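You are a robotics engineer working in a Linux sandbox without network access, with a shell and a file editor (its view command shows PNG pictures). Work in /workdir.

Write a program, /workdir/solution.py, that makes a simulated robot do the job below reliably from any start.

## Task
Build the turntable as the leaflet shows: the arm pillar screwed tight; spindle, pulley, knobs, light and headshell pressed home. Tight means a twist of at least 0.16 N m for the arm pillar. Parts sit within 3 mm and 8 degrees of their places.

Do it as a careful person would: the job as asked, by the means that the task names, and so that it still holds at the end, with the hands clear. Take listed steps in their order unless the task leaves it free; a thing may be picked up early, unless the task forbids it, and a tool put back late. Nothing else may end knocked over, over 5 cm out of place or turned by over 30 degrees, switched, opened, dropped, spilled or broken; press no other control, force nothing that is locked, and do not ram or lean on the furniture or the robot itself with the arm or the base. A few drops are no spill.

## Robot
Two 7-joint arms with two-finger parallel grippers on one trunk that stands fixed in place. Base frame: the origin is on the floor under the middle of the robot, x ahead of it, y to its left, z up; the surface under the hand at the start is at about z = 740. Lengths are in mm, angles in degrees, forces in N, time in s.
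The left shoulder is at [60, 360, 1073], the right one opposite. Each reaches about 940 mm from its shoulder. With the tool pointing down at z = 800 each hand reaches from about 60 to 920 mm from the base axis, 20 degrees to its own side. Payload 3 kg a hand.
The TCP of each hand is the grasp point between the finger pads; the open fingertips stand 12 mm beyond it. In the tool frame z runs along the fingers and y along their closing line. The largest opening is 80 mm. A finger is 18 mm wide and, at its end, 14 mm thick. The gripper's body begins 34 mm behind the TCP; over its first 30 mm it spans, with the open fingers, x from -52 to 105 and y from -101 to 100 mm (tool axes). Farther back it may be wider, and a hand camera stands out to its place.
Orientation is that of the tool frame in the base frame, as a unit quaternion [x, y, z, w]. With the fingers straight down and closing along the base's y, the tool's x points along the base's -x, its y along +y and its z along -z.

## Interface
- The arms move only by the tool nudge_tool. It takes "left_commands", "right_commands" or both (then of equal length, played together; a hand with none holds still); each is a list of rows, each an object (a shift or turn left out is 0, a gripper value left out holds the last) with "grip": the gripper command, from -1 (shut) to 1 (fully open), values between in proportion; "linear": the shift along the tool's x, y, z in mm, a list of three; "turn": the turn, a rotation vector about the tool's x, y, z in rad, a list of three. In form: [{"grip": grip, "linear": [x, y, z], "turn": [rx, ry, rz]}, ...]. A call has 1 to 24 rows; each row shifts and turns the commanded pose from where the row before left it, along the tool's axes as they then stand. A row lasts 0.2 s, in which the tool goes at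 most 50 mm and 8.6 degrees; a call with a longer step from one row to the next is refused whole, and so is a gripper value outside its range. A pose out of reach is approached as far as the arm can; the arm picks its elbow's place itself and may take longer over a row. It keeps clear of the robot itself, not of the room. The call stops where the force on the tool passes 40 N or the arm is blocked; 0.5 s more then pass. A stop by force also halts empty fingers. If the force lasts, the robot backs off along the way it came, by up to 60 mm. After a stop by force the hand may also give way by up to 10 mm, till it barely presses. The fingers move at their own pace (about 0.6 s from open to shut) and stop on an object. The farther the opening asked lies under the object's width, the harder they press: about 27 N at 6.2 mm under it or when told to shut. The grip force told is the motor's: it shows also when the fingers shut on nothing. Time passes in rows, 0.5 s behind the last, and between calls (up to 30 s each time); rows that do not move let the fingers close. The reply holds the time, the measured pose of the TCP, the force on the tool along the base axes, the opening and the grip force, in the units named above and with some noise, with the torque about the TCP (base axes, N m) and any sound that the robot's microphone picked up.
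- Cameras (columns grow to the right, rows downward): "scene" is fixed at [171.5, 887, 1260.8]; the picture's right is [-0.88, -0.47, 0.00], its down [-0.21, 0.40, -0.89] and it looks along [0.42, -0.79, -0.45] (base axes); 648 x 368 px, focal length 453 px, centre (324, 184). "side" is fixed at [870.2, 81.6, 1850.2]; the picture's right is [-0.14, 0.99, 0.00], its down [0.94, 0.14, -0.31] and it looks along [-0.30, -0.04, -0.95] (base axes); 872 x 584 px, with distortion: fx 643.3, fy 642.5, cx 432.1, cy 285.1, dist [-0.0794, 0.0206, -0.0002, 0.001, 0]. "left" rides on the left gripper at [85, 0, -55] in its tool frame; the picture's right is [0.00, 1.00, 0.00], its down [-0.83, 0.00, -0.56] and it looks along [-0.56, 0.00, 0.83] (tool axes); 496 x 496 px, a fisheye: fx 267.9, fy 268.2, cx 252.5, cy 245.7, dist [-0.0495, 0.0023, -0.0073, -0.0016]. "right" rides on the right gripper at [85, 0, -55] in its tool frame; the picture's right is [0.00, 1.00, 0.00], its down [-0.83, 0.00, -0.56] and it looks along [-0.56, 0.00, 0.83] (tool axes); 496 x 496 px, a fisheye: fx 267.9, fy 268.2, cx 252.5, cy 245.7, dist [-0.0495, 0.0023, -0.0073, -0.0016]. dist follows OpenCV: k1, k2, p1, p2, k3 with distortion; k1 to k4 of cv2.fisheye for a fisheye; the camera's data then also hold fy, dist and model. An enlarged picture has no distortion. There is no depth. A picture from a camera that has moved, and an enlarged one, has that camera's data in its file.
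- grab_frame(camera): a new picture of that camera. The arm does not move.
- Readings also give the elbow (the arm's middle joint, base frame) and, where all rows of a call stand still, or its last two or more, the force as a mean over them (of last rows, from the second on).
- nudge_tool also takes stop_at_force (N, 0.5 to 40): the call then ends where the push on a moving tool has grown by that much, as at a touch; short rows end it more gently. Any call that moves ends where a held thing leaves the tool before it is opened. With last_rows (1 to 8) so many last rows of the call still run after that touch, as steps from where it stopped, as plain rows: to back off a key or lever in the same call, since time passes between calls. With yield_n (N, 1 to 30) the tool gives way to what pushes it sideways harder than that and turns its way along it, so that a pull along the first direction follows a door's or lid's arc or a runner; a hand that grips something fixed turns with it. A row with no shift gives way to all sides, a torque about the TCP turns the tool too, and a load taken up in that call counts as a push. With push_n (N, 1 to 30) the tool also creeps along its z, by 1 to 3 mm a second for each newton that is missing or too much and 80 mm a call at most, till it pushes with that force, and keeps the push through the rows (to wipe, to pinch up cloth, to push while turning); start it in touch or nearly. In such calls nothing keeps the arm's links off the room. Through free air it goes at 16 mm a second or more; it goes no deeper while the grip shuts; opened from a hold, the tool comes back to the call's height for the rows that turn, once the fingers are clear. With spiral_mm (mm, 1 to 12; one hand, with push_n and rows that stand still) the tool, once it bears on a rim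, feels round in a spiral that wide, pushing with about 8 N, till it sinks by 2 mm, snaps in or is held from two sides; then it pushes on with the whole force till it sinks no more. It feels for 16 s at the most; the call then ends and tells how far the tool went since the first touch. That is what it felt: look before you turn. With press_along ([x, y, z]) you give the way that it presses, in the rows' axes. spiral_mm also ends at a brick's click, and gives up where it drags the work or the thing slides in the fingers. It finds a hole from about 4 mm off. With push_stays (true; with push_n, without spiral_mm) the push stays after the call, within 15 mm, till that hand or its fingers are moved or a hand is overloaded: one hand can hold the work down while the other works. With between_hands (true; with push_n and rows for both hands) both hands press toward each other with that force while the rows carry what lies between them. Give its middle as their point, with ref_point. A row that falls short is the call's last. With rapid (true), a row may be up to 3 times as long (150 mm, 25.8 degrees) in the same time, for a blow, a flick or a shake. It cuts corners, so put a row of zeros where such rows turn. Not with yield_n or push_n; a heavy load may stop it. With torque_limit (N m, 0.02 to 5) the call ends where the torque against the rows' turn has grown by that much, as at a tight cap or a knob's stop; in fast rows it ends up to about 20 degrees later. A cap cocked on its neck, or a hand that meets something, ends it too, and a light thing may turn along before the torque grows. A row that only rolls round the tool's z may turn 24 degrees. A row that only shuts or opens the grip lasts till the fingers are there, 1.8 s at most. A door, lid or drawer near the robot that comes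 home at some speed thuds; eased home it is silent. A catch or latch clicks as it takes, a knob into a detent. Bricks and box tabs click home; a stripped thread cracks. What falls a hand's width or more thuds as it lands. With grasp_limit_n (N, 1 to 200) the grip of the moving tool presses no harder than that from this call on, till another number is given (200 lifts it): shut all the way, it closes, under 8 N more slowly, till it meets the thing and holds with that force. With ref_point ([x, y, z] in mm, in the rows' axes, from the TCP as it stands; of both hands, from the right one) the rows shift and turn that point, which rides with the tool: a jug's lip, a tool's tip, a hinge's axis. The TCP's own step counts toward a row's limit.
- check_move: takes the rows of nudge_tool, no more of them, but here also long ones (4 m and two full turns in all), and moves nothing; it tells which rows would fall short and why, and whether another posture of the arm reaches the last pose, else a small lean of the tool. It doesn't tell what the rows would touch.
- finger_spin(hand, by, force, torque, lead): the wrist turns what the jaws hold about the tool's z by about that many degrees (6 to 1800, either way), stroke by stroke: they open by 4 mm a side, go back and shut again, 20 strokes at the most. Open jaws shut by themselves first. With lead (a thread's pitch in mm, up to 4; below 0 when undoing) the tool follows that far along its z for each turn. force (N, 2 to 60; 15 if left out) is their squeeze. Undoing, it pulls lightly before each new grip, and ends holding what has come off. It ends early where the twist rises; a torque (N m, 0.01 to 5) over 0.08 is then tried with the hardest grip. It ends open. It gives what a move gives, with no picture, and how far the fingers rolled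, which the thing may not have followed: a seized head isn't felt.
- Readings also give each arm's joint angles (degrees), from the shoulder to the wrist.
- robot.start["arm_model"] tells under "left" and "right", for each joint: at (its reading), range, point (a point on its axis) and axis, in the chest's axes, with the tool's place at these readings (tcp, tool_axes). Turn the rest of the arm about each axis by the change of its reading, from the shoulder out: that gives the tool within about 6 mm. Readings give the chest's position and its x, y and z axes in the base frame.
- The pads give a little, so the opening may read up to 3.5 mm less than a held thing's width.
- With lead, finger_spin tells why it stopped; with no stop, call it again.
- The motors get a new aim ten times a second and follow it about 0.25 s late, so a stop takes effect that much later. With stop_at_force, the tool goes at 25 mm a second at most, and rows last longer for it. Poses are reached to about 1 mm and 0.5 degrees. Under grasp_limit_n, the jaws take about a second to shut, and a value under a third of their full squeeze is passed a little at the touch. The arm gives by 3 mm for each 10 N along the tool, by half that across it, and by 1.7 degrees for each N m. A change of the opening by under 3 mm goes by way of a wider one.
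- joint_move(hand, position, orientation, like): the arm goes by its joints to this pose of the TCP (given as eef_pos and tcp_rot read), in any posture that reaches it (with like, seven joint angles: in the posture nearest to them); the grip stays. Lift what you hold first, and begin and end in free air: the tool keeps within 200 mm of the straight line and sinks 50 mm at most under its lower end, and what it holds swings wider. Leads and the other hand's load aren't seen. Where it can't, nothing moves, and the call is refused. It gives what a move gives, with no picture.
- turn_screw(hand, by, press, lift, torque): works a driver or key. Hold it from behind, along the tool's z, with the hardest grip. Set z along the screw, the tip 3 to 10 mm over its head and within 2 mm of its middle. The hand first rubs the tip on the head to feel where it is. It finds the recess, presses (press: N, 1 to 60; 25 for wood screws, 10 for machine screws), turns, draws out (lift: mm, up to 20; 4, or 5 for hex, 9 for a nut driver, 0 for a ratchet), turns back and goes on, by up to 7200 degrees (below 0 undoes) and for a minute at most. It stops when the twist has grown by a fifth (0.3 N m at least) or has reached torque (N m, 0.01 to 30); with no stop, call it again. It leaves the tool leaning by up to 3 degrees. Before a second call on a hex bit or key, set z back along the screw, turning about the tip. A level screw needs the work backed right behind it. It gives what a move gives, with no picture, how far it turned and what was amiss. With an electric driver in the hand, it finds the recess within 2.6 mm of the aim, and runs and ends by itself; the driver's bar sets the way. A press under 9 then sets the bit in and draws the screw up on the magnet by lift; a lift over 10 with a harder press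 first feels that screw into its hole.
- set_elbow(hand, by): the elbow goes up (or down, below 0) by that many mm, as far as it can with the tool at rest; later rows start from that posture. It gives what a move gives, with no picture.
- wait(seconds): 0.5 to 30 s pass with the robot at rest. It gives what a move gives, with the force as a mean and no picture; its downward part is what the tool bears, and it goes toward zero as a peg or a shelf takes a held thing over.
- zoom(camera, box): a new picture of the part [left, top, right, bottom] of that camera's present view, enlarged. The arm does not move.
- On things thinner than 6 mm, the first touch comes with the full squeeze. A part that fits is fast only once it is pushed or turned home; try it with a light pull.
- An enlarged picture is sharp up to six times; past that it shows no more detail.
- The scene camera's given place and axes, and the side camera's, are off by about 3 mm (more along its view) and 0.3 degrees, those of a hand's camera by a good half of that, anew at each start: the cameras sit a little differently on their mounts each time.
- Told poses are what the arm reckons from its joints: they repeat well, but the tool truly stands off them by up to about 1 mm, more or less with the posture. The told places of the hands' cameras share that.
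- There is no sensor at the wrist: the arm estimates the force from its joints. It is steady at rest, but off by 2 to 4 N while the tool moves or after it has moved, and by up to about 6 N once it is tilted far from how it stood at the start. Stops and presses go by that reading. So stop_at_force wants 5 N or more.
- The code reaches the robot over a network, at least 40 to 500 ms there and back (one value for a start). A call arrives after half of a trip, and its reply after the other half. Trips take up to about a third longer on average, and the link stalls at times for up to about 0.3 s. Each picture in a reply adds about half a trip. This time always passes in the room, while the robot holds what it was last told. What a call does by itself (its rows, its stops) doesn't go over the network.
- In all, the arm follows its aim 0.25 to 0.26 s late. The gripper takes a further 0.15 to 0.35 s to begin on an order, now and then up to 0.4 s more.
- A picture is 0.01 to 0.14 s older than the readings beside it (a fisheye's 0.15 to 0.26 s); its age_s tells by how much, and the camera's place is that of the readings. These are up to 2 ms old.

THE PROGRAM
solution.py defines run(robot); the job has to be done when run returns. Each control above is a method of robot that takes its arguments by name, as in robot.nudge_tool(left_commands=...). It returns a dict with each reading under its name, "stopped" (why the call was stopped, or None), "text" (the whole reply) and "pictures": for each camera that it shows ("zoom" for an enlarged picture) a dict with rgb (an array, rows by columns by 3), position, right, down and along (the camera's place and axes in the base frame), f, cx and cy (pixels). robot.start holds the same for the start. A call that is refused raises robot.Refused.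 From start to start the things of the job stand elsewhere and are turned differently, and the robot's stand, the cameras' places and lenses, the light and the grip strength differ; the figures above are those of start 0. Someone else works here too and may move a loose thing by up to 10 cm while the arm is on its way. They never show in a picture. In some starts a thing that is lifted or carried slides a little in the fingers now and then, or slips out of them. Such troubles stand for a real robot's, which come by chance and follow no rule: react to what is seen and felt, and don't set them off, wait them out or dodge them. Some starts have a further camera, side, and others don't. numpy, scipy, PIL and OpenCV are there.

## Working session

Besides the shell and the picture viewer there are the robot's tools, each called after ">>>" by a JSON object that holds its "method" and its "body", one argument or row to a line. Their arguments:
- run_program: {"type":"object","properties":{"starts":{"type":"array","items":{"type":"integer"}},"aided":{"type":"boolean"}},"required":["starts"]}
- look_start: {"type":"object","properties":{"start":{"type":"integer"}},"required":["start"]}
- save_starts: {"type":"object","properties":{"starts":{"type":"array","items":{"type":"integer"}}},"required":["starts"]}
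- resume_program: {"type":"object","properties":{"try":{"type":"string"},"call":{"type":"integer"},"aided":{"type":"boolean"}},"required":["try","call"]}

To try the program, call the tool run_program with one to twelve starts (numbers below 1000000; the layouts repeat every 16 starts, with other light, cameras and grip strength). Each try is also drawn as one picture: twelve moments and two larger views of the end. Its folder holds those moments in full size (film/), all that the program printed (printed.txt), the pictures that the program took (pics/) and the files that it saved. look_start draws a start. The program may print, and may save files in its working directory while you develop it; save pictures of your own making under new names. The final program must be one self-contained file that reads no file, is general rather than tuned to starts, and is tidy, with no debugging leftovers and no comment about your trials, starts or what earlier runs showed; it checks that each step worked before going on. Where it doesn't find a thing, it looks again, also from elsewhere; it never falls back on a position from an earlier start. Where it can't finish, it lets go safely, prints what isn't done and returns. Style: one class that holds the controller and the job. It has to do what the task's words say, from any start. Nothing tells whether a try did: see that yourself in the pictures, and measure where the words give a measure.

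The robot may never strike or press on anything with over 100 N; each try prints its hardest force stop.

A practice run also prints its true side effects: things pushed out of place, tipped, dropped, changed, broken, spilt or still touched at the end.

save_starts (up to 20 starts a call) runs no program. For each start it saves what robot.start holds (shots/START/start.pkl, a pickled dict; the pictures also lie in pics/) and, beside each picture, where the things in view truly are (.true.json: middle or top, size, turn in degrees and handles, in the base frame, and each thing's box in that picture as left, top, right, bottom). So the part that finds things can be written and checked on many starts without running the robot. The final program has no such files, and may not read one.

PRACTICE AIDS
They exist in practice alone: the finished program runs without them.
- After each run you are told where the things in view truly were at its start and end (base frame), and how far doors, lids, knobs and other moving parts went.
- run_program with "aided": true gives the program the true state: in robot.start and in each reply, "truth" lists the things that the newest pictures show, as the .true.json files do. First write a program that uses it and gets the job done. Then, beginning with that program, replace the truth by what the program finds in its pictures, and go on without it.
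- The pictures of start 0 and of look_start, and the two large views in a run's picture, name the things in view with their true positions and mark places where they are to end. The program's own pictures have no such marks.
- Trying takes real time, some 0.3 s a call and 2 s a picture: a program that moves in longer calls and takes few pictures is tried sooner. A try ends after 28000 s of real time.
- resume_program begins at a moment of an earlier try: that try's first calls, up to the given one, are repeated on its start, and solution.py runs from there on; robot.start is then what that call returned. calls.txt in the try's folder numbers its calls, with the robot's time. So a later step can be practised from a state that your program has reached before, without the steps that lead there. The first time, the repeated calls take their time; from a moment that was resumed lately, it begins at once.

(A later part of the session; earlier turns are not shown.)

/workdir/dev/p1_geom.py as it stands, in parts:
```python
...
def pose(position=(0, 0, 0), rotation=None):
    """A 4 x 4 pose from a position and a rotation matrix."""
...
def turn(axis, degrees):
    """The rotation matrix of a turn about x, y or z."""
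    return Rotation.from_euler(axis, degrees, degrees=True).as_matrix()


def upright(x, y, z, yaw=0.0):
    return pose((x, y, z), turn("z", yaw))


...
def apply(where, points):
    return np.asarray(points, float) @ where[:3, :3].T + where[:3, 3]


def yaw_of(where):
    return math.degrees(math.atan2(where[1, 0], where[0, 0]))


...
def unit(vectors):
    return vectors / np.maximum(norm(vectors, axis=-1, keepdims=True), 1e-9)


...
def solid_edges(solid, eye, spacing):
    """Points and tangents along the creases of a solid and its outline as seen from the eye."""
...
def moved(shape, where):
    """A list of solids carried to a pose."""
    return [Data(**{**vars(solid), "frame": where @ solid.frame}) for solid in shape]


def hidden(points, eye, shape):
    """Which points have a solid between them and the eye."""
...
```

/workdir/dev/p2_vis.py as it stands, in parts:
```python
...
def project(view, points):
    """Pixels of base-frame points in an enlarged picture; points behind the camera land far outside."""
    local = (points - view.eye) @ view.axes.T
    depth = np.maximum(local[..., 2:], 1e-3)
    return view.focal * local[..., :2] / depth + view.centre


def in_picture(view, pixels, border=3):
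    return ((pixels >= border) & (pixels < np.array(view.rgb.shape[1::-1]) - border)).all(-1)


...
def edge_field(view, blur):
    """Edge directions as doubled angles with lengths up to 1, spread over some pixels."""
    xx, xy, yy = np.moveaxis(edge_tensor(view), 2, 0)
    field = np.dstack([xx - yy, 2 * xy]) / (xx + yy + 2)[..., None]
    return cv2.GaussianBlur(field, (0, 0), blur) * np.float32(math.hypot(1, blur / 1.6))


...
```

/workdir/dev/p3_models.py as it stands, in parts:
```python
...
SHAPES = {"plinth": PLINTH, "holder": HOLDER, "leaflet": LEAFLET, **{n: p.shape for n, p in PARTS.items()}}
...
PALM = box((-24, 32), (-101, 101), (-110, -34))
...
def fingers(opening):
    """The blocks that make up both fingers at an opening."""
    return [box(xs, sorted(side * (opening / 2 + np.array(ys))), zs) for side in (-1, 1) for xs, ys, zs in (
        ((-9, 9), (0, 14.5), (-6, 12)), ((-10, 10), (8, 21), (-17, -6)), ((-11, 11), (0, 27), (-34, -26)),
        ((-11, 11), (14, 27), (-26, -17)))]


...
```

>>> {"method": "run_program", "body": {
  "starts": [0,2,4,6,9,12],
  "aided": true
}}

```text
start 0: the program ran to its end; ended at 56 s after 58 calls; force stops 0; side effects: none; picture: runs/014_start0/film.png
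truly, at the start (base frame, mm): turntable plinth middle [535.0, 93.0, 769.0], turned -46.0 degrees; idler wheel middle [664.0, 411.0, 747.0], turned 103.0 degrees; platter middle [484.0, 367.0, 760.0], turned 1.0 degrees; record weight middle [902.0, -217.0, 751.0], turned -22.0 degrees; arm rest middle [636.0, -158.0, 781.0], turned -88.0 degrees; tonearm middle [648.0, -218.0, 773.0], turned -88.0 degrees; counterweight middle [653.0, -279.0, 751.0], turned -81.0 degrees; spindle middle [753.0, 46.0, 776.0], turned -27.0 degrees; motor pulley middle [821.0, 356.0, 748.0], turned 66.0 degrees; arm pillar middle [822.0, -265.0, 766.0], turned -86.0 degrees; headshell middle [468.0, -278.0, 750.0], turned -92.0 degrees; stylus light middle [377.0, -266.0, 765.0], turned 149.0 degrees; volume knob middle [535.0, 486.0, 749.0], turned 21.0 degrees; pitch knob middle [739.0, 141.0, 749.0], turned -165.0 degrees; turntable parts holder middle [638.0, -188.0, 757.0], turned -88.0 degrees
truly, at the end (base frame, mm): turntable plinth middle [535.0, 93.0, 769.0], turned -46.0 degrees; idler wheel middle [664.0, 411.0, 747.0], turned 103.0 degrees; platter middle [484.0, 367.0, 760.0], turned 1.0 degrees; record weight middle [902.0, -217.0, 751.0], turned -22.0 degrees; arm rest middle [636.0, -158.0, 781.0], turned -88.0 degrees; tonearm middle [648.0, -218.0, 773.0], turned -88.0 degrees; counterweight middle [653.0, -279.0, 751.0], turned -81.0 degrees; spindle middle [753.0, 46.0, 776.0], turned -27.0 degrees; motor pulley middle [821.0, 356.0, 748.0], turned 66.0 degrees; arm pillar middle [822.0, -265.0, 766.0], turned -86.0 degrees; headshell middle [468.0, -278.0, 750.0], turned -92.0 degrees; stylus light middle [377.0, -266.0, 765.0], turned 149.0 degrees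; volume knob middle [535.0, 486.0, 749.0], turned 21.0 degrees; pitch knob middle [739.0, 141.0, 749.0], turned -165.0 degrees; yellow filter middle [535.0, 555.0, 748.0], turned -90.0 degrees; red filter middle [565.0, 620.0, 748.0], turned -90.0 degrees
   #3 f1 pads: share 0.97 at [513.0, 153.9, 1089.0] yaw -180.0 d [-1.71, -2.46, 1.71] rot [0.0, -0.0, -0.0]
   #7 f2 pads: share 0.97 at [486.2, -201.9, 1023.2] yaw -179.9 d [-0.32, 1.05, 0.53] rot [0.0, -0.0, -0.0]

start 2: the program ran to its end; ended at 57 s after 58 calls; force stops 0; side effects: none; picture: runs/014_start2/film.png
truly, at the start (base frame, mm): turntable plinth middle [552.0, 80.0, 769.0], turned 174.0 degrees; idler wheel middle [750.0, 322.0, 747.0], turned -86.0 degrees; platter middle [624.0, 304.0, 760.0], turned 175.0 degrees; record weight middle [849.0, -265.0, 751.0], turned -128.0 degrees; arm rest middle [677.0, -145.0, 781.0], turned -101.0 degrees; tonearm middle [674.0, -206.0, 773.0], turned -101.0 degrees; counterweight middle [602.0, -280.0, 751.0], turned -94.0 degrees; spindle middle [748.0, -127.0, 780.0], turned 179.0 degrees; motor pulley middle [807.0, 355.0, 748.0], turned 46.0 degrees; arm pillar middle [430.0, -319.0, 766.0], turned 38.0 degrees; headshell middle [636.0, -332.0, 750.0], turned -88.0 degrees; stylus light middle [431.0, -219.0, 765.0], turned 65.0 degrees; volume knob middle [612.0, 462.0, 749.0], turned 26.0 degrees; pitch knob middle [672.0, 478.0, 749.0], turned 82.0 degrees; turntable parts holder middle [671.0, -175.0, 757.0], turned -101.0 degrees; yellow filter middle [535.0, 555.0, 748.0], turned -90.0 degrees
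truly, at the end (base frame, mm): turntable plinth middle [552.0, 80.0, 769.0], turned 174.0 degrees; idler wheel middle [750.0, 322.0, 747.0], turned -86.0 degrees; platter middle [624.0, 304.0, 760.0], turned 175.0 degrees; record weight middle [849.0, -265.0, 751.0], turned -128.0 degrees; arm rest middle [677.0, -145.0, 781.0], turned -101.0 degrees; tonearm middle [674.0, -206.0, 773.0], turned -101.0 degrees; counterweight middle [602.0, -280.0, 751.0], turned -94.0 degrees; spindle middle [748.0, -127.0, 780.0], turned 179.0 degrees; motor pulley middle [807.0, 355.0, 748.0], turned 46.0 degrees; arm pillar middle [430.0, -319.0, 766.0], turned 38.0 degrees; headshell middle [636.0, -332.0, 750.0], turned -88.0 degrees; stylus light middle [431.0, -219.0, 765.0], turned 65.0 degrees; volume knob middle [612.0, 462.0, 749.0], turned 26.0 degrees; pitch knob middle [672.0, 478.0, 749.0], turned 82.0 degrees; yellow filter middle [535.0, 555.0, 748.0], turned -90.0 degrees; red filter middle [565.0, 620.0, 748.0], turned -90.0 degrees
   #3 f1 pads: share 0.94 at [523.0, 224.3, 998.0] yaw -179.9 d [-2.36, 0.98, 0.41] rot [0.0, -0.0, -0.0]
   #7 f2 pads: share 0.97 at [587.6, -243.0, 1051.3] yaw -179.9 d [-2.07, -0.23, -0.86] rot [-0.0, -0.0, 0.0]

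start 4: the program ran to its end; ended at 56 s after 58 calls; force stops 0; side effects: none; picture: runs/014_start4/film.png
truly, at the start (base frame, mm): turntable plinth middle [580.0, 200.0, 769.0], turned 156.0 degrees; idler wheel middle [811.0, 311.0, 747.0], turned -5.0 degrees; platter middle [606.0, 481.0, 760.0], turned -96.0 degrees; record weight middle [680.0, -265.0, 751.0], turned 58.0 degrees; arm rest middle [743.0, -29.0, 781.0], turned -102.0 degrees; tonearm middle [740.0, -89.0, 773.0], turned -102.0 degrees; counterweight middle [592.0, -127.0, 751.0], turned -83.0 degrees; spindle middle [921.0, -85.0, 776.0], turned -146.0 degrees; motor pulley middle [780.0, 78.0, 748.0], turned -19.0 degrees; arm pillar middle [517.0, -69.0, 766.0], turned -25.0 degrees; headshell middle [599.0, -214.0, 750.0], turned -106.0 degrees; stylus light middle [585.0, -262.0, 765.0], turned 65.0 degrees; volume knob middle [845.0, 218.0, 749.0], turned -75.0 degrees; pitch knob middle [814.0, 487.0, 749.0], turned 108.0 degrees; turntable parts holder middle [737.0, -58.0, 757.0], turned -102.0 degrees; yellow filter middle [635.0, 655.0, 748.0], turned -90.0 degrees
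truly, at the end (base frame, mm): turntable plinth middle [580.0, 200.0, 769.0], turned 156.0 degrees; idler wheel middle [811.0, 311.0, 747.0], turned -5.0 degrees; platter middle [606.0, 481.0, 760.0], turned -96.0 degrees; record weight middle [680.0, -265.0, 751.0], turned 58.0 degrees; arm rest middle [743.0, -29.0, 781.0], turned -102.0 degrees; tonearm middle [740.0, -89.0, 773.0], turned -102.0 degrees; counterweight middle [592.0, -127.0, 751.0], turned -83.0 degrees; spindle middle [921.0, -85.0, 776.0], turned -146.0 degrees; motor pulley middle [780.0, 78.0, 748.0], turned -19.0 degrees; arm pillar middle [517.0, -69.0, 766.0], turned -25.0 degrees; headshell middle [599.0, -214.0, 750.0], turned -106.0 degrees; stylus light middle [585.0, -262.0, 765.0], turned 65.0 degrees; volume knob middle [845.0, 218.0, 749.0], turned -75.0 degrees; pitch knob middle [814.0, 487.0, 749.0], turned 108.0 degrees; yellow filter middle [635.0, 655.0, 748.0], turned -90.0 degrees
   #3 f1 pads: share 0.96 at [584.0, 337.7, 1058.4] yaw 180.0 d [2.31, 0.65, -4.27] rot [0.0, -0.0, -0.0]
   #7 f2 pads: share 0.97 at [488.2, -190.9, 1003.8] yaw -179.9 d [2.33, -1.83, -2.6] rot [0.0, 0.0, -0.0]

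start 6: the program ran to its end; ended at 49 s after 58 calls; force stops 0; side effects: none; picture: runs/014_start6/film.png
truly, at the start (base frame, mm): turntable plinth middle [561.0, 80.0, 769.0], turned 171.0 degrees; idler wheel middle [768.0, 182.0, 747.0], turned -32.0 degrees; platter middle [585.0, 341.0, 760.0], turned 70.0 degrees; record weight middle [375.0, -113.0, 751.0], turned -83.0 degrees; arm rest middle [639.0, -117.0, 781.0], turned -76.0 degrees; tonearm middle [663.0, -173.0, 773.0], turned -76.0 degrees; counterweight middle [625.0, -255.0, 751.0], turned -126.0 degrees; spindle middle [459.0, -289.0, 776.0], turned -174.0 degrees; motor pulley middle [744.0, 368.0, 748.0], turned 56.0 degrees; arm pillar middle [723.0, -274.0, 766.0], turned 16.0 degrees; headshell middle [584.0, -315.0, 750.0], turned -58.0 degrees; stylus light middle [498.0, -277.0, 765.0], turned 116.0 degrees; volume knob middle [907.0, 315.0, 749.0], turned 79.0 degrees; pitch knob middle [737.0, 411.0, 749.0], turned -82.0 degrees; turntable parts holder middle [647.0, -146.0, 757.0], turned -76.0 degrees; leaflet middle [909.0, 60.0, 873.0], turned -90.0 degrees
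truly, at the end (base frame, mm): turntable plinth middle [561.0, 80.0, 769.0], turned 171.0 degrees; idler wheel middle [768.0, 182.0, 747.0], turned -32.0 degrees; platter middle [585.0, 341.0, 760.0], turned 70.0 degrees; record weight middle [375.0, -113.0, 751.0], turned -83.0 degrees; arm rest middle [639.0, -117.0, 781.0], turned -76.0 degrees; tonearm middle [663.0, -173.0, 773.0], turned -76.0 degrees; counterweight middle [625.0, -255.0, 751.0], turned -126.0 degrees; spindle middle [459.0, -289.0, 776.0], turned -174.0 degrees; motor pulley middle [744.0, 368.0, 748.0], turned 56.0 degrees; arm pillar middle [723.0, -274.0, 766.0], turned 16.0 degrees; headshell middle [584.0, -315.0, 750.0], turned -58.0 degrees; stylus light middle [498.0, -277.0, 765.0], turned 116.0 degrees; volume knob middle [907.0, 315.0, 749.0], turned 79.0 degrees; pitch knob middle [737.0, 411.0, 749.0], turned -82.0 degrees; yellow filter middle [535.0, 555.0, 748.0], turned -90.0 degrees; red filter middle [565.0, 620.0, 748.0], turned -90.0 degrees
   #3 f1 pads: share 0.97 at [546.5, 178.5, 1014.7] yaw 180.0 d [-1.95, -0.35, 4.1] rot [0.0, -0.0, -0.0]
   #7 f2 pads: share 0.95 at [530.4, -202.8, 1023.6] yaw -180.0 d [0.23, 0.92, -0.22] rot [-0.0, -0.0, 0.0]

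start 9: the program ran to its end; ended at 55 s after 58 calls; force stops 0; side effects: none; picture: runs/014_start9/film.png
truly, at the start (base frame, mm): turntable plinth middle [655.0, 87.0, 769.0], turned -82.0 degrees; idler wheel middle [739.0, 432.0, 747.0], turned -176.0 degrees; platter middle [545.0, 392.0, 760.0], turned -117.0 degrees; record weight middle [932.0, -210.0, 751.0], turned -51.0 degrees; arm rest middle [536.0, -117.0, 781.0], turned -87.0 degrees; tonearm middle [549.0, -176.0, 773.0], turned -87.0 degrees; counterweight middle [705.0, -235.0, 751.0], turned -68.0 degrees; spindle middle [436.0, 80.0, 776.0], turned 74.0 degrees; motor pulley middle [694.0, 272.0, 748.0], turned -24.0 degrees; arm pillar middle [747.0, -308.0, 766.0], turned -72.0 degrees; headshell middle [575.0, -244.0, 750.0], turned -108.0 degrees; stylus light middle [512.0, -278.0, 765.0], turned 2.0 degrees; volume knob middle [683.0, 384.0, 749.0], turned 161.0 degrees; pitch knob middle [751.0, 334.0, 749.0], turned 66.0 degrees; turntable parts holder middle [537.0, -147.0, 757.0], turned -87.0 degrees; leaflet middle [904.0, 68.0, 873.0], turned -92.0 degrees
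truly, at the end (base frame, mm): turntable plinth middle [655.0, 87.0, 769.0], turned -82.0 degrees; idler wheel middle [739.0, 432.0, 747.0], turned -176.0 degrees; platter middle [545.0, 392.0, 760.0], turned -117.0 degrees; record weight middle [932.0, -210.0, 751.0], turned -51.0 degrees; arm rest middle [536.0, -117.0, 781.0], turned -87.0 degrees; tonearm middle [549.0, -176.0, 773.0], turned -87.0 degrees; counterweight middle [705.0, -235.0, 751.0], turned -68.0 degrees; spindle middle [436.0, 80.0, 776.0], turned 74.0 degrees; motor pulley middle [694.0, 272.0, 748.0], turned -24.0 degrees; arm pillar middle [747.0, -308.0, 766.0], turned -72.0 degrees; headshell middle [575.0, -244.0, 750.0], turned -108.0 degrees; stylus light middle [512.0, -278.0, 765.0], turned 2.0 degrees; volume knob middle [683.0, 384.0, 749.0], turned 161.0 degrees; pitch knob middle [751.0, 334.0, 749.0], turned 66.0 degrees; yellow filter middle [535.0, 555.0, 748.0], turned -90.0 degrees; red filter middle [565.0, 620.0, 748.0], turned -90.0 degrees
   #3 f1 pads: share 0.96 at [545.9, 185.0, 1054.6] yaw 180.0 d [0.76, 0.53, -0.17] rot [0.0, -0.0, -0.0]
   #7 f2 pads: share 0.97 at [574.6, -332.6, 1017.2] yaw -179.9 d [0.89, -2.43, -2.26] rot [0.0, -0.0, -0.0]

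start 12: the program ran to its end; ended at 48 s after 58 calls; force stops 0; side effects: none; picture: runs/014_start12/film.png
truly, at the start (base frame, mm): turntable plinth middle [615.0, 72.0, 769.0], turned -7.0 degrees; idler wheel middle [816.0, 376.0, 747.0], turned 94.0 degrees; platter middle [520.0, 350.0, 760.0], turned -121.0 degrees; record weight middle [911.0, -316.0, 751.0], turned 108.0 degrees; arm rest middle [594.0, -131.0, 781.0], turned -109.0 degrees; tonearm middle [583.0, -190.0, 773.0], turned -109.0 degrees; counterweight middle [674.0, -317.0, 751.0], turned -91.0 degrees; spindle middle [896.0, -252.0, 776.0], turned -46.0 degrees; motor pulley middle [660.0, 267.0, 748.0], turned -83.0 degrees; arm pillar middle [560.0, -368.0, 766.0], turned -78.0 degrees; headshell middle [459.0, -277.0, 750.0], turned -78.0 degrees; stylus light middle [809.0, -334.0, 765.0], turned -80.0 degrees; volume knob middle [710.0, 345.0, 749.0], turned 89.0 degrees; pitch knob middle [669.0, 319.0, 749.0], turned 30.0 degrees; turntable parts holder middle [584.0, -159.0, 757.0], turned -109.0 degrees; leaflet middle [888.0, 41.0, 873.0], turned -88.0 degrees
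truly, at the end (base frame, mm): turntable plinth middle [615.0, 72.0, 769.0], turned -7.0 degrees; idler wheel middle [816.0, 376.0, 747.0], turned 94.0 degrees; platter middle [520.0, 350.0, 760.0], turned -121.0 degrees; record weight middle [911.0, -316.0, 751.0], turned 108.0 degrees; arm rest middle [594.0, -131.0, 781.0], turned -109.0 degrees; tonearm middle [583.0, -190.0, 773.0], turned -109.0 degrees; counterweight middle [674.0, -317.0, 751.0], turned -91.0 degrees; spindle middle [896.0, -252.0, 776.0], turned -46.0 degrees; motor pulley middle [660.0, 267.0, 748.0], turned -83.0 degrees; arm pillar middle [560.0, -368.0, 766.0], turned -78.0 degrees; headshell middle [459.0, -277.0, 750.0], turned -78.0 degrees; stylus light middle [809.0, -334.0, 765.0], turned -80.0 degrees; volume knob middle [710.0, 345.0, 749.0], turned 89.0 degrees; pitch knob middle [669.0, 319.0, 749.0], turned 30.0 degrees; yellow filter middle [535.0, 555.0, 748.0], turned -90.0 degrees; red filter middle [565.0, 620.0, 748.0], turned -90.0 degrees
   #3 f1 pads: share 0.96 at [576.8, 194.6, 1080.1] yaw 179.9 d [-0.14, -0.78, -0.24] rot [-0.0, 0.0, 0.0]
   #7 f2 pads: share 0.97 at [520.7, -239.3, 1099.4] yaw -179.9 d [-0.72, 0.27, 1.98] rot [-0.0, -0.0, 0.0]
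```

```bash
cd /workdir && cat > dev/sv.py <<'EOF'
import pickle,glob,time,sys
for f in ('p0_head','p1_geom','p2_vis','p3_models'): exec(open(f'/workdir/dev/{f}.py').read())
def load(run,s):
    vs,truth=pickle.load(open(glob.glob(f'/workdir/runs/{run:03d}_start{s}/**/survey.pkl',recursive=True)[0],'rb'))
    vs=[Data(**v) for v in vs]
    for v in vs: v.screens=moved(fingers(80)+[PALM],v.tool); v.tensor=None
    return vs,truth
def tile(ims,cols,size,out):
    o=[]
    for i in ims:
        k=size/max(i.shape[:2]); i=cv2.resize(i,None,fx=k,fy=k,interpolation=cv2.INTER_AREA if k<1 else cv2.INTER_CUBIC)
        c=np.zeros((size,size,3),np.uint8); c[:i.shape[0],:i.shape[1]]=i[:size,:size]; o.append(c)
    while len(o)%cols: o.append(np.zeros_like(o[0]))
    cv2.imwrite(out,np.vstack([np.hstack(o[i:i+cols]) for i in range(0,len(o),cols)])[...,::-1])
EOF
python3 -c "
exec(open('dev/sv.py').read())
vs,t=load(14,0)
print([(v.rgb.shape,round(v.focal),np.round(v.centre)) for v in vs[:4]])
tile([v.rgb for v in vs[:8]+vs[16:24]],4,400,'pics/m1.png')
"
```

```text
[((496, 496, 3), 217, array([464., 464.])), ((496, 496, 3), 216, array([ 32., 463.])), ((496, 496, 3), 540, array([440., 266.])), ((496, 496, 3), 543, array([ 60., 266.]))]
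```

View /workdir/pics/m1.png

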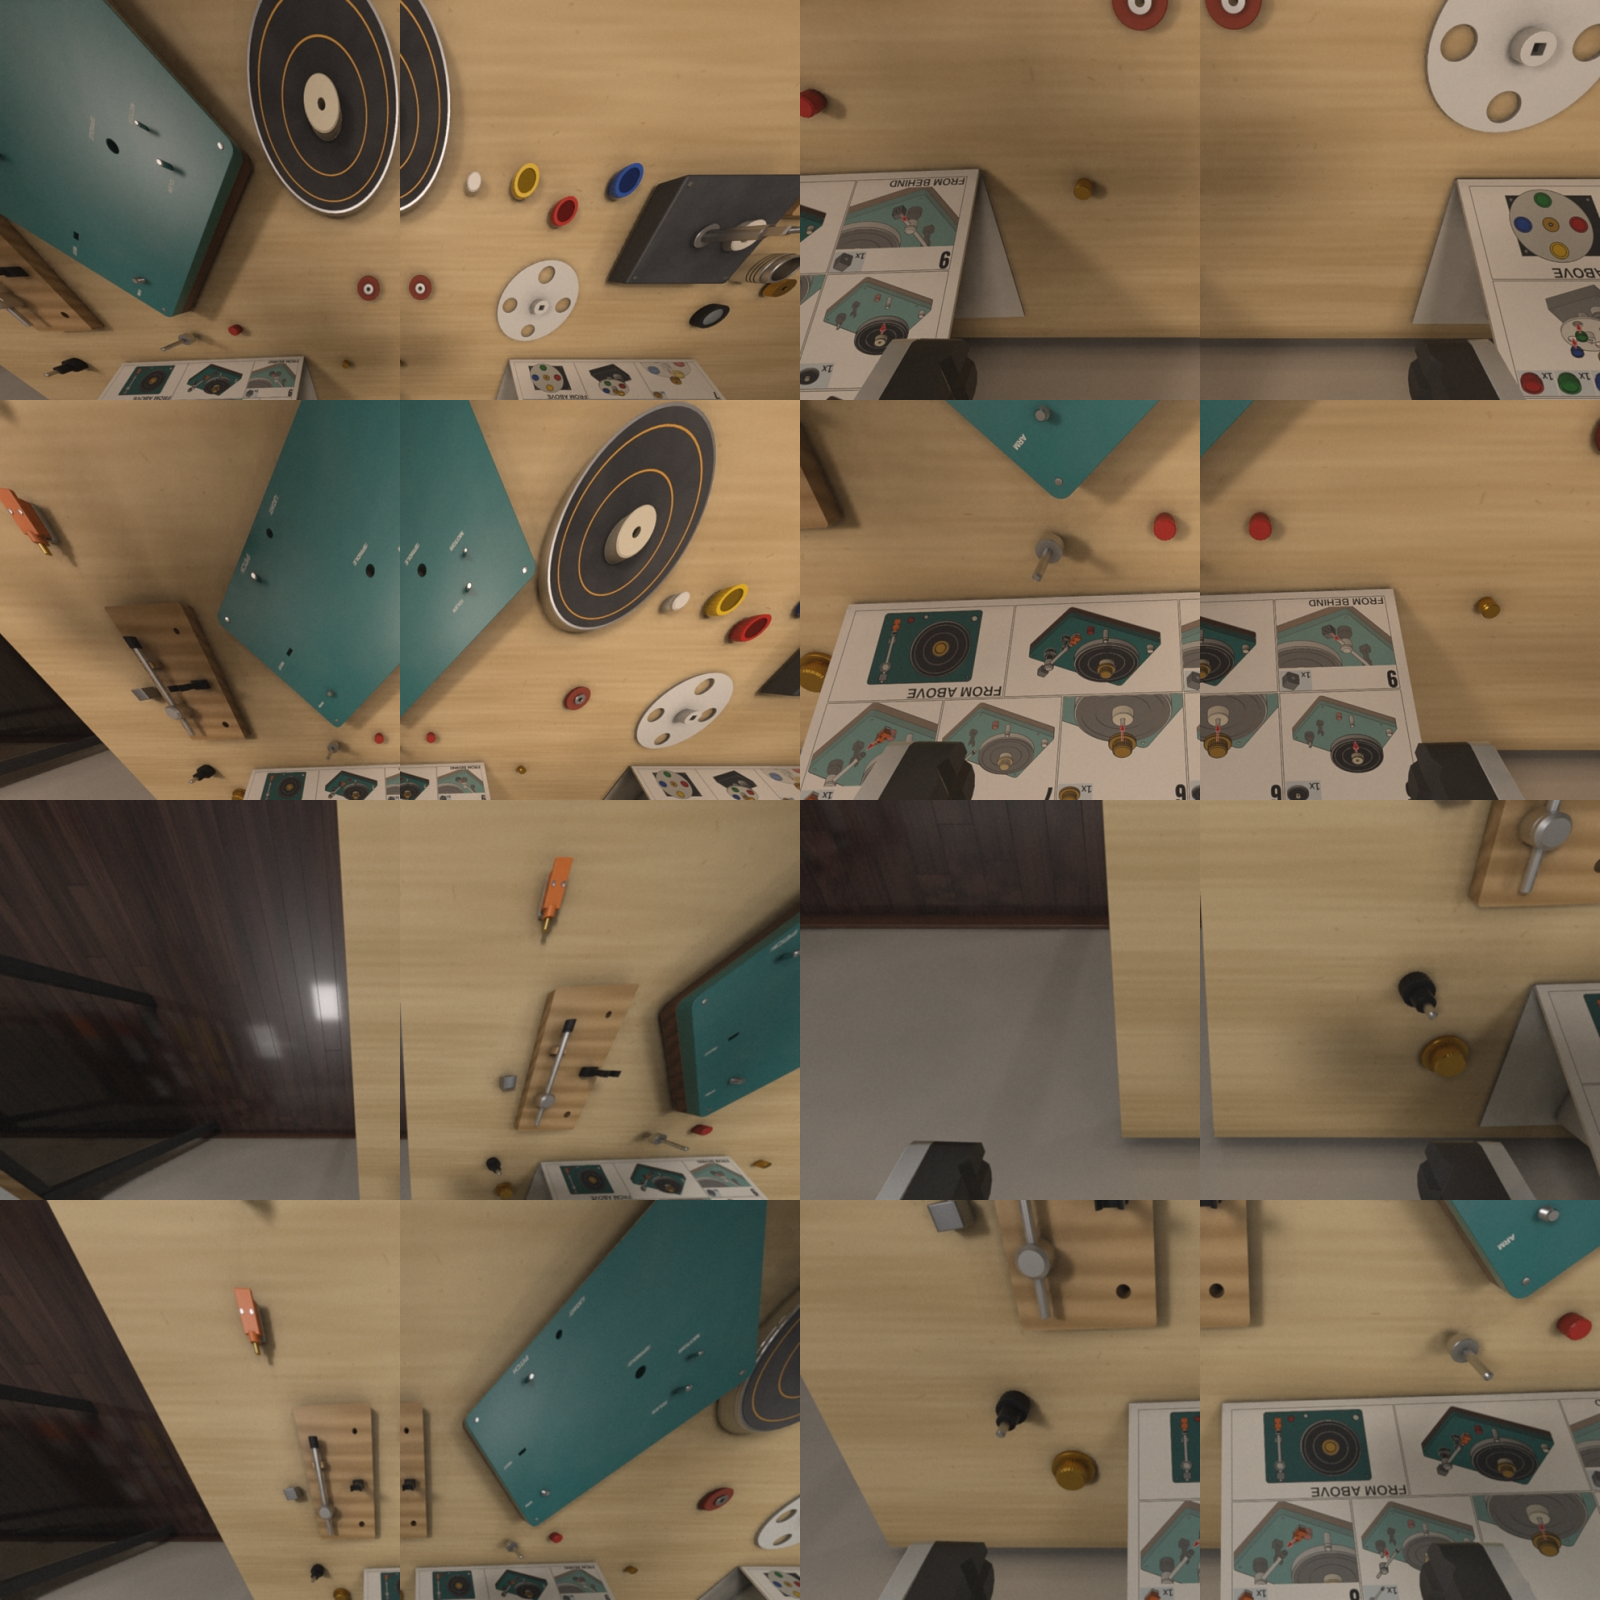

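```bash
cd /workdir && cat > dev/p2b_find.py <<'EOF'


# ---------------------------------------------------------------- finding things on the table

def overhead(view, area, height):
    """A picture redrawn as a map of a level plane: the map, which of its cells are seen, and where it belongs."""
    cells = np.stack(np.mgrid[0:area.size[0]:8, 0:area.size[1]:8], -1)
    points = np.dstack([area.corner + area.step * cells, np.full(cells.shape[:2], height)])
    seen = in_picture(view, project(view, points), 8) & (unit(view.eye - points)[..., 2] > 0.55)
    seen[seen] = ~hidden(points[seen], view.eye, view.screens)
    if not seen.any():
        return None
    low, high = cells[seen].min(0), np.minimum(cells[seen].max(0) + 1, area.size)
    plane = np.c_[(0, area.step, 0), (area.step, 0, 0), np.r_[area.corner + area.step * low, height] - view.eye]
    camera = np.array([(view.focal, 0, view.centre[0]), (0, view.focal, view.centre[1]), (0, 0, 1)])
    size = tuple(int(n) for n in high - low)[::-1]
    rgb = cv2.warpPerspective(view.rgb, camera @ view.axes @ plane, size, borderMode=cv2.BORDER_REFLECT,
                              flags=cv2.INTER_LINEAR | cv2.WARP_INVERSE_MAP)
    seen = seen[low[0] // 8:high[0] // 8 + 1, low[1] // 8:high[1] // 8 + 1].astype(np.float32)
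    return Data(rgb=rgb, tensor=None, seen=cv2.resize(seen, size) > 0.9, cells=np.s_[low[0]:high[0], low[1]:high[1]])


def edge_map(area, height):
    """The edges that the pictures of an area agree on in a level plane."""
    if height not in area.maps:
        total, count = np.zeros((*area.size, 2), np.float32), np.full((*area.size, 1), 0.3, np.float32)
        for flat in filter(None, (overhead(view, area, height) for view in area.views)):
            total[flat.cells] += edge_field(flat, 1.0) * flat.seen[..., None]
            count[flat.cells] += flat.seen[..., None]
        area.maps[height] = total / count
    return area.maps[height]


def map_area(views, low, high, step=1.25):
    return Data(views=views, corner=np.array(low, float), step=step, maps={},
                size=np.ceil((np.array(high) - low) / step).astype(int))


def candidates(area, shape, resting, yaws, free, count):
    """The poses, shifted and turned from a resting pose, at which the level edges of a shape fit a map best."""
    eye = apply(inv(resting), resting[:3, 3] + (0.1, 0.1, 1500))
    points, tangents = (np.vstack(part) for part in zip(*(solid_edges(s, eye, area.step) for s in shape)))
    keep = ~hidden(points, eye, shape)
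    points, tangents = apply(resting, points[keep]), tangents[keep] @ resting[:3, :3].T
    keep = np.abs(tangents[:, 2]) < 0.5
    points, tangents, levels = points[keep], tangents[keep], 4 * np.round(points[keep, 2] / 4)
    half = int(norm(points[:, :2], axis=1).max() / area.step) + 2
    best, best_yaw = np.full(area.size, -9.0, np.float32), np.zeros(area.size)
    for yaw in yaws:
        cells = np.round(points @ turn("z", yaw).T / area.step).astype(int)[:, :2] + half
        x, y, _ = (tangents @ turn("z", yaw).T).T
        score = np.zeros(area.size, np.float32)
        for level, channel in itertools.product(np.unique(levels), (0, 1)):
            kernel = np.zeros((2 * half + 1, 2 * half + 1), np.float32)
            np.add.at(kernel, tuple(cells[levels == level].T), (x * x - y * y, -2 * x * y)[channel][levels == level])
            score += cv2.filter2D(edge_map(area, level)[..., channel], -1, kernel, borderType=cv2.BORDER_CONSTANT)
        best_yaw[score > best], best = yaw, np.maximum(best, score)
    best[~free] = -9
    peaks = np.argwhere((best == cv2.dilate(best, np.ones((13, 13)))) & (best > 0))
    peaks = peaks[np.argsort(-best[tuple(peaks.T)])[:count]]
    return [(upright(*(area.corner + area.step * peak), 0, best_yaw[tuple(peak)]) @ resting, best[tuple(peak)]/len(points)) for peak in peaks]
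EOF
cat > dev/sv1.py <<'EOF'
exec(open('/workdir/dev/sv.py').read()); exec(open('/workdir/dev/p2b_find.py').read())
for s in (0,2,4,6,9,12):
    vs,t=load(14,s); t0=time.time()
    area=map_area(vs,(230,-540),(1080,700)); big=map_area(vs,(230,-540),(1080,700),2.5)
    out=[]
    for n in SHAPES:
        if n in('arm rest','tonearm'): continue
        z={'plinth':784,'holder':760}.get(n,740)
        A=big if n in('plinth','holder','leaflet','platter') else area
        yaws={'plinth':range(0,180,2),'holder':range(0,180,3),'leaflet':range(-130,-50,2),'headshell':range(0,360,12),'counterweight':range(0,180,12)}.get(n,(0,))
        t1=time.time()
        c=candidates(A,SHAPES[n],pose((0,0,z)),yaws,np.ones(A.size,bool),60)
        if n not in t: out.append(f"{n}: ? {np.round(c[0][0][:2,3])} {yaw_of(c[0][0]):.0f} {c[0][1]:.2f}"); continue
        d=[norm(w[:2,3]-t[n][:2,3]) for w,_ in c]; k=int(np.argmin(d))
        out.append(f"{n}: #{k} d{d[k]:.1f} {c[k][1]:.2f}/{c[0 if k else 1][1]:.2f} {time.time()-t1:.0f}s")
    print(s,f"{time.time()-t0:.0f}s",'; '.join(out))
EOF
python3 dev/sv1.py
```

```text
0 23s plinth: #0 d0.5 0.60/0.25 3s; holder: #0 d2.1 0.59/0.39 1s; leaflet: #10 d2.0 0.48/0.55 1s; motor pulley: #2 d1.5 0.57/0.75 3s; idler wheel: #0 d0.4 0.93/0.71 0s; spindle: #0 d1.2 0.51/0.48 1s; stylus light: #1 d2.8 0.54/0.55 2s; pitch knob: #1 d1.4 0.79/0.88 1s; volume knob: #2 d1.3 0.72/0.88 0s; arm pillar: #4 d1.5 0.35/0.47 1s; platter: #0 d1.1 0.89/0.30 0s; record weight: #3 d3.1 0.57/0.75 2s; headshell: #0 d2.1 0.49/0.39 5s; counterweight: #0 d2.4 0.72/0.64 1s
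2 23s plinth: #0 d2.0 0.65/0.29 4s; holder: #0 d2.9 0.53/0.42 1s; leaflet: #11 d5.4 0.47/0.54 1s; motor pulley: #2 d0.8 0.60/0.68 3s; idler wheel: #0 d1.3 0.85/0.68 0s; spindle: #3 d2.1 0.38/0.43 1s; stylus light: #1 d1.8 0.53/0.53 2s; pitch knob: #1 d0.9 0.71/0.78 1s; volume knob: #2 d0.9 0.71/0.78 0s; arm pillar: #2 d0.2 0.41/0.44 1s; platter: #0 d2.1 0.88/0.33 0s; record weight: #0 d1.6 0.71/0.71 2s; headshell: #0 d0.6 0.49/0.39 4s; counterweight: #0 d1.3 0.68/0.63 1s
4 23s plinth: #0 d0.0 0.66/0.25 4s; holder: #0 d0.7 0.51/0.38 1s; leaflet: #6 d4.5 0.47/0.51 1s; motor pulley: #2 d0.8 0.62/0.66 3s; idler wheel: #0 d1.0 0.87/0.68 0s; spindle: #0 d1.0 0.53/0.53 1s; stylus light: #0 d1.3 0.48/0.48 2s; pitch knob: #1 d1.6 0.71/0.79 1s; volume knob: #3 d1.5 0.64/0.79 0s; arm pillar: #1 d0.8 0.39/0.42 1s; platter: #0 d2.1 0.90/0.28 0s; record weight: #0 d0.0 0.81/0.68 2s; headshell: #0 d0.4 0.46/0.37 5s; counterweight: #0 d0.9 0.72/0.61 1s
6 23s plinth: #0 d1.0 0.65/0.29 4s; holder: #0 d2.5 0.59/0.41 1s; leaflet: #5 d1.5 0.50/0.55 2s; motor pulley: #1 d1.1 0.68/0.75 3s; idler wheel: #0 d0.9 0.91/0.73 0s; spindle: #0 d1.8 0.55/0.45 1s; stylus light: #3 d0.7 0.48/0.55 2s; pitch knob: #1 d1.1 0.83/0.84 1s; volume knob: #6 d1.3 0.55/0.84 0s; arm pillar: #2 d1.1 0.42/0.45 1s; platter: #0 d1.0 0.91/0.31 0s; record weight: #0 d0.5 0.78/0.72 2s; headshell: #0 d2.0 0.52/0.42 5s; counterweight: #0 d1.2 0.68/0.65 1s
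9 26s plinth: #0 d0.5 0.61/0.27 4s; holder: #0 d0.7 0.61/0.40 1s; leaflet: #10 d4.1 0.43/0.62 2s; motor pulley: #2 d1.2 0.55/0.77 3s; idler wheel: #0 d2.0 0.92/0.67 0s; spindle: #0 d1.3 0.56/0.44 2s; stylus light: #6 d0.7 0.43/0.53 2s; pitch knob: #1 d1.5 0.74/0.88 1s; volume knob: #2 d1.7 0.71/0.88 0s; arm pillar: #3 d0.7 0.40/0.45 1s; platter: #0 d3.2 0.91/0.28 1s; record weight: #3 d2.2 0.46/0.72 3s; headshell: #0 d1.5 0.47/0.37 5s; counterweight: #0 d1.2 0.68/0.62 2s
12 27s plinth: #0 d2.0 0.58/0.27 5s; holder: #0 d1.8 0.52/0.41 1s; leaflet: #10 d3.4 0.41/0.55 2s; motor pulley: #2 d2.0 0.60/0.65 3s; idler wheel: #0 d2.3 0.89/0.77 0s; spindle: #1 d3.0 0.50/0.50 2s; stylus light: #10 d1.5 0.39/0.52 3s; pitch knob: #2 d1.5 0.73/0.81 1s; volume knob: #4 d2.5 0.66/0.81 0s; arm pillar: #2 d1.3 0.39/0.48 1s; platter: #0 d2.5 0.91/0.31 1s; record weight: #3 d2.5 0.63/0.71 2s; headshell: #0 d1.7 0.43/0.35 5s; counterweight: #0 d1.7 0.66/0.62 2s
```

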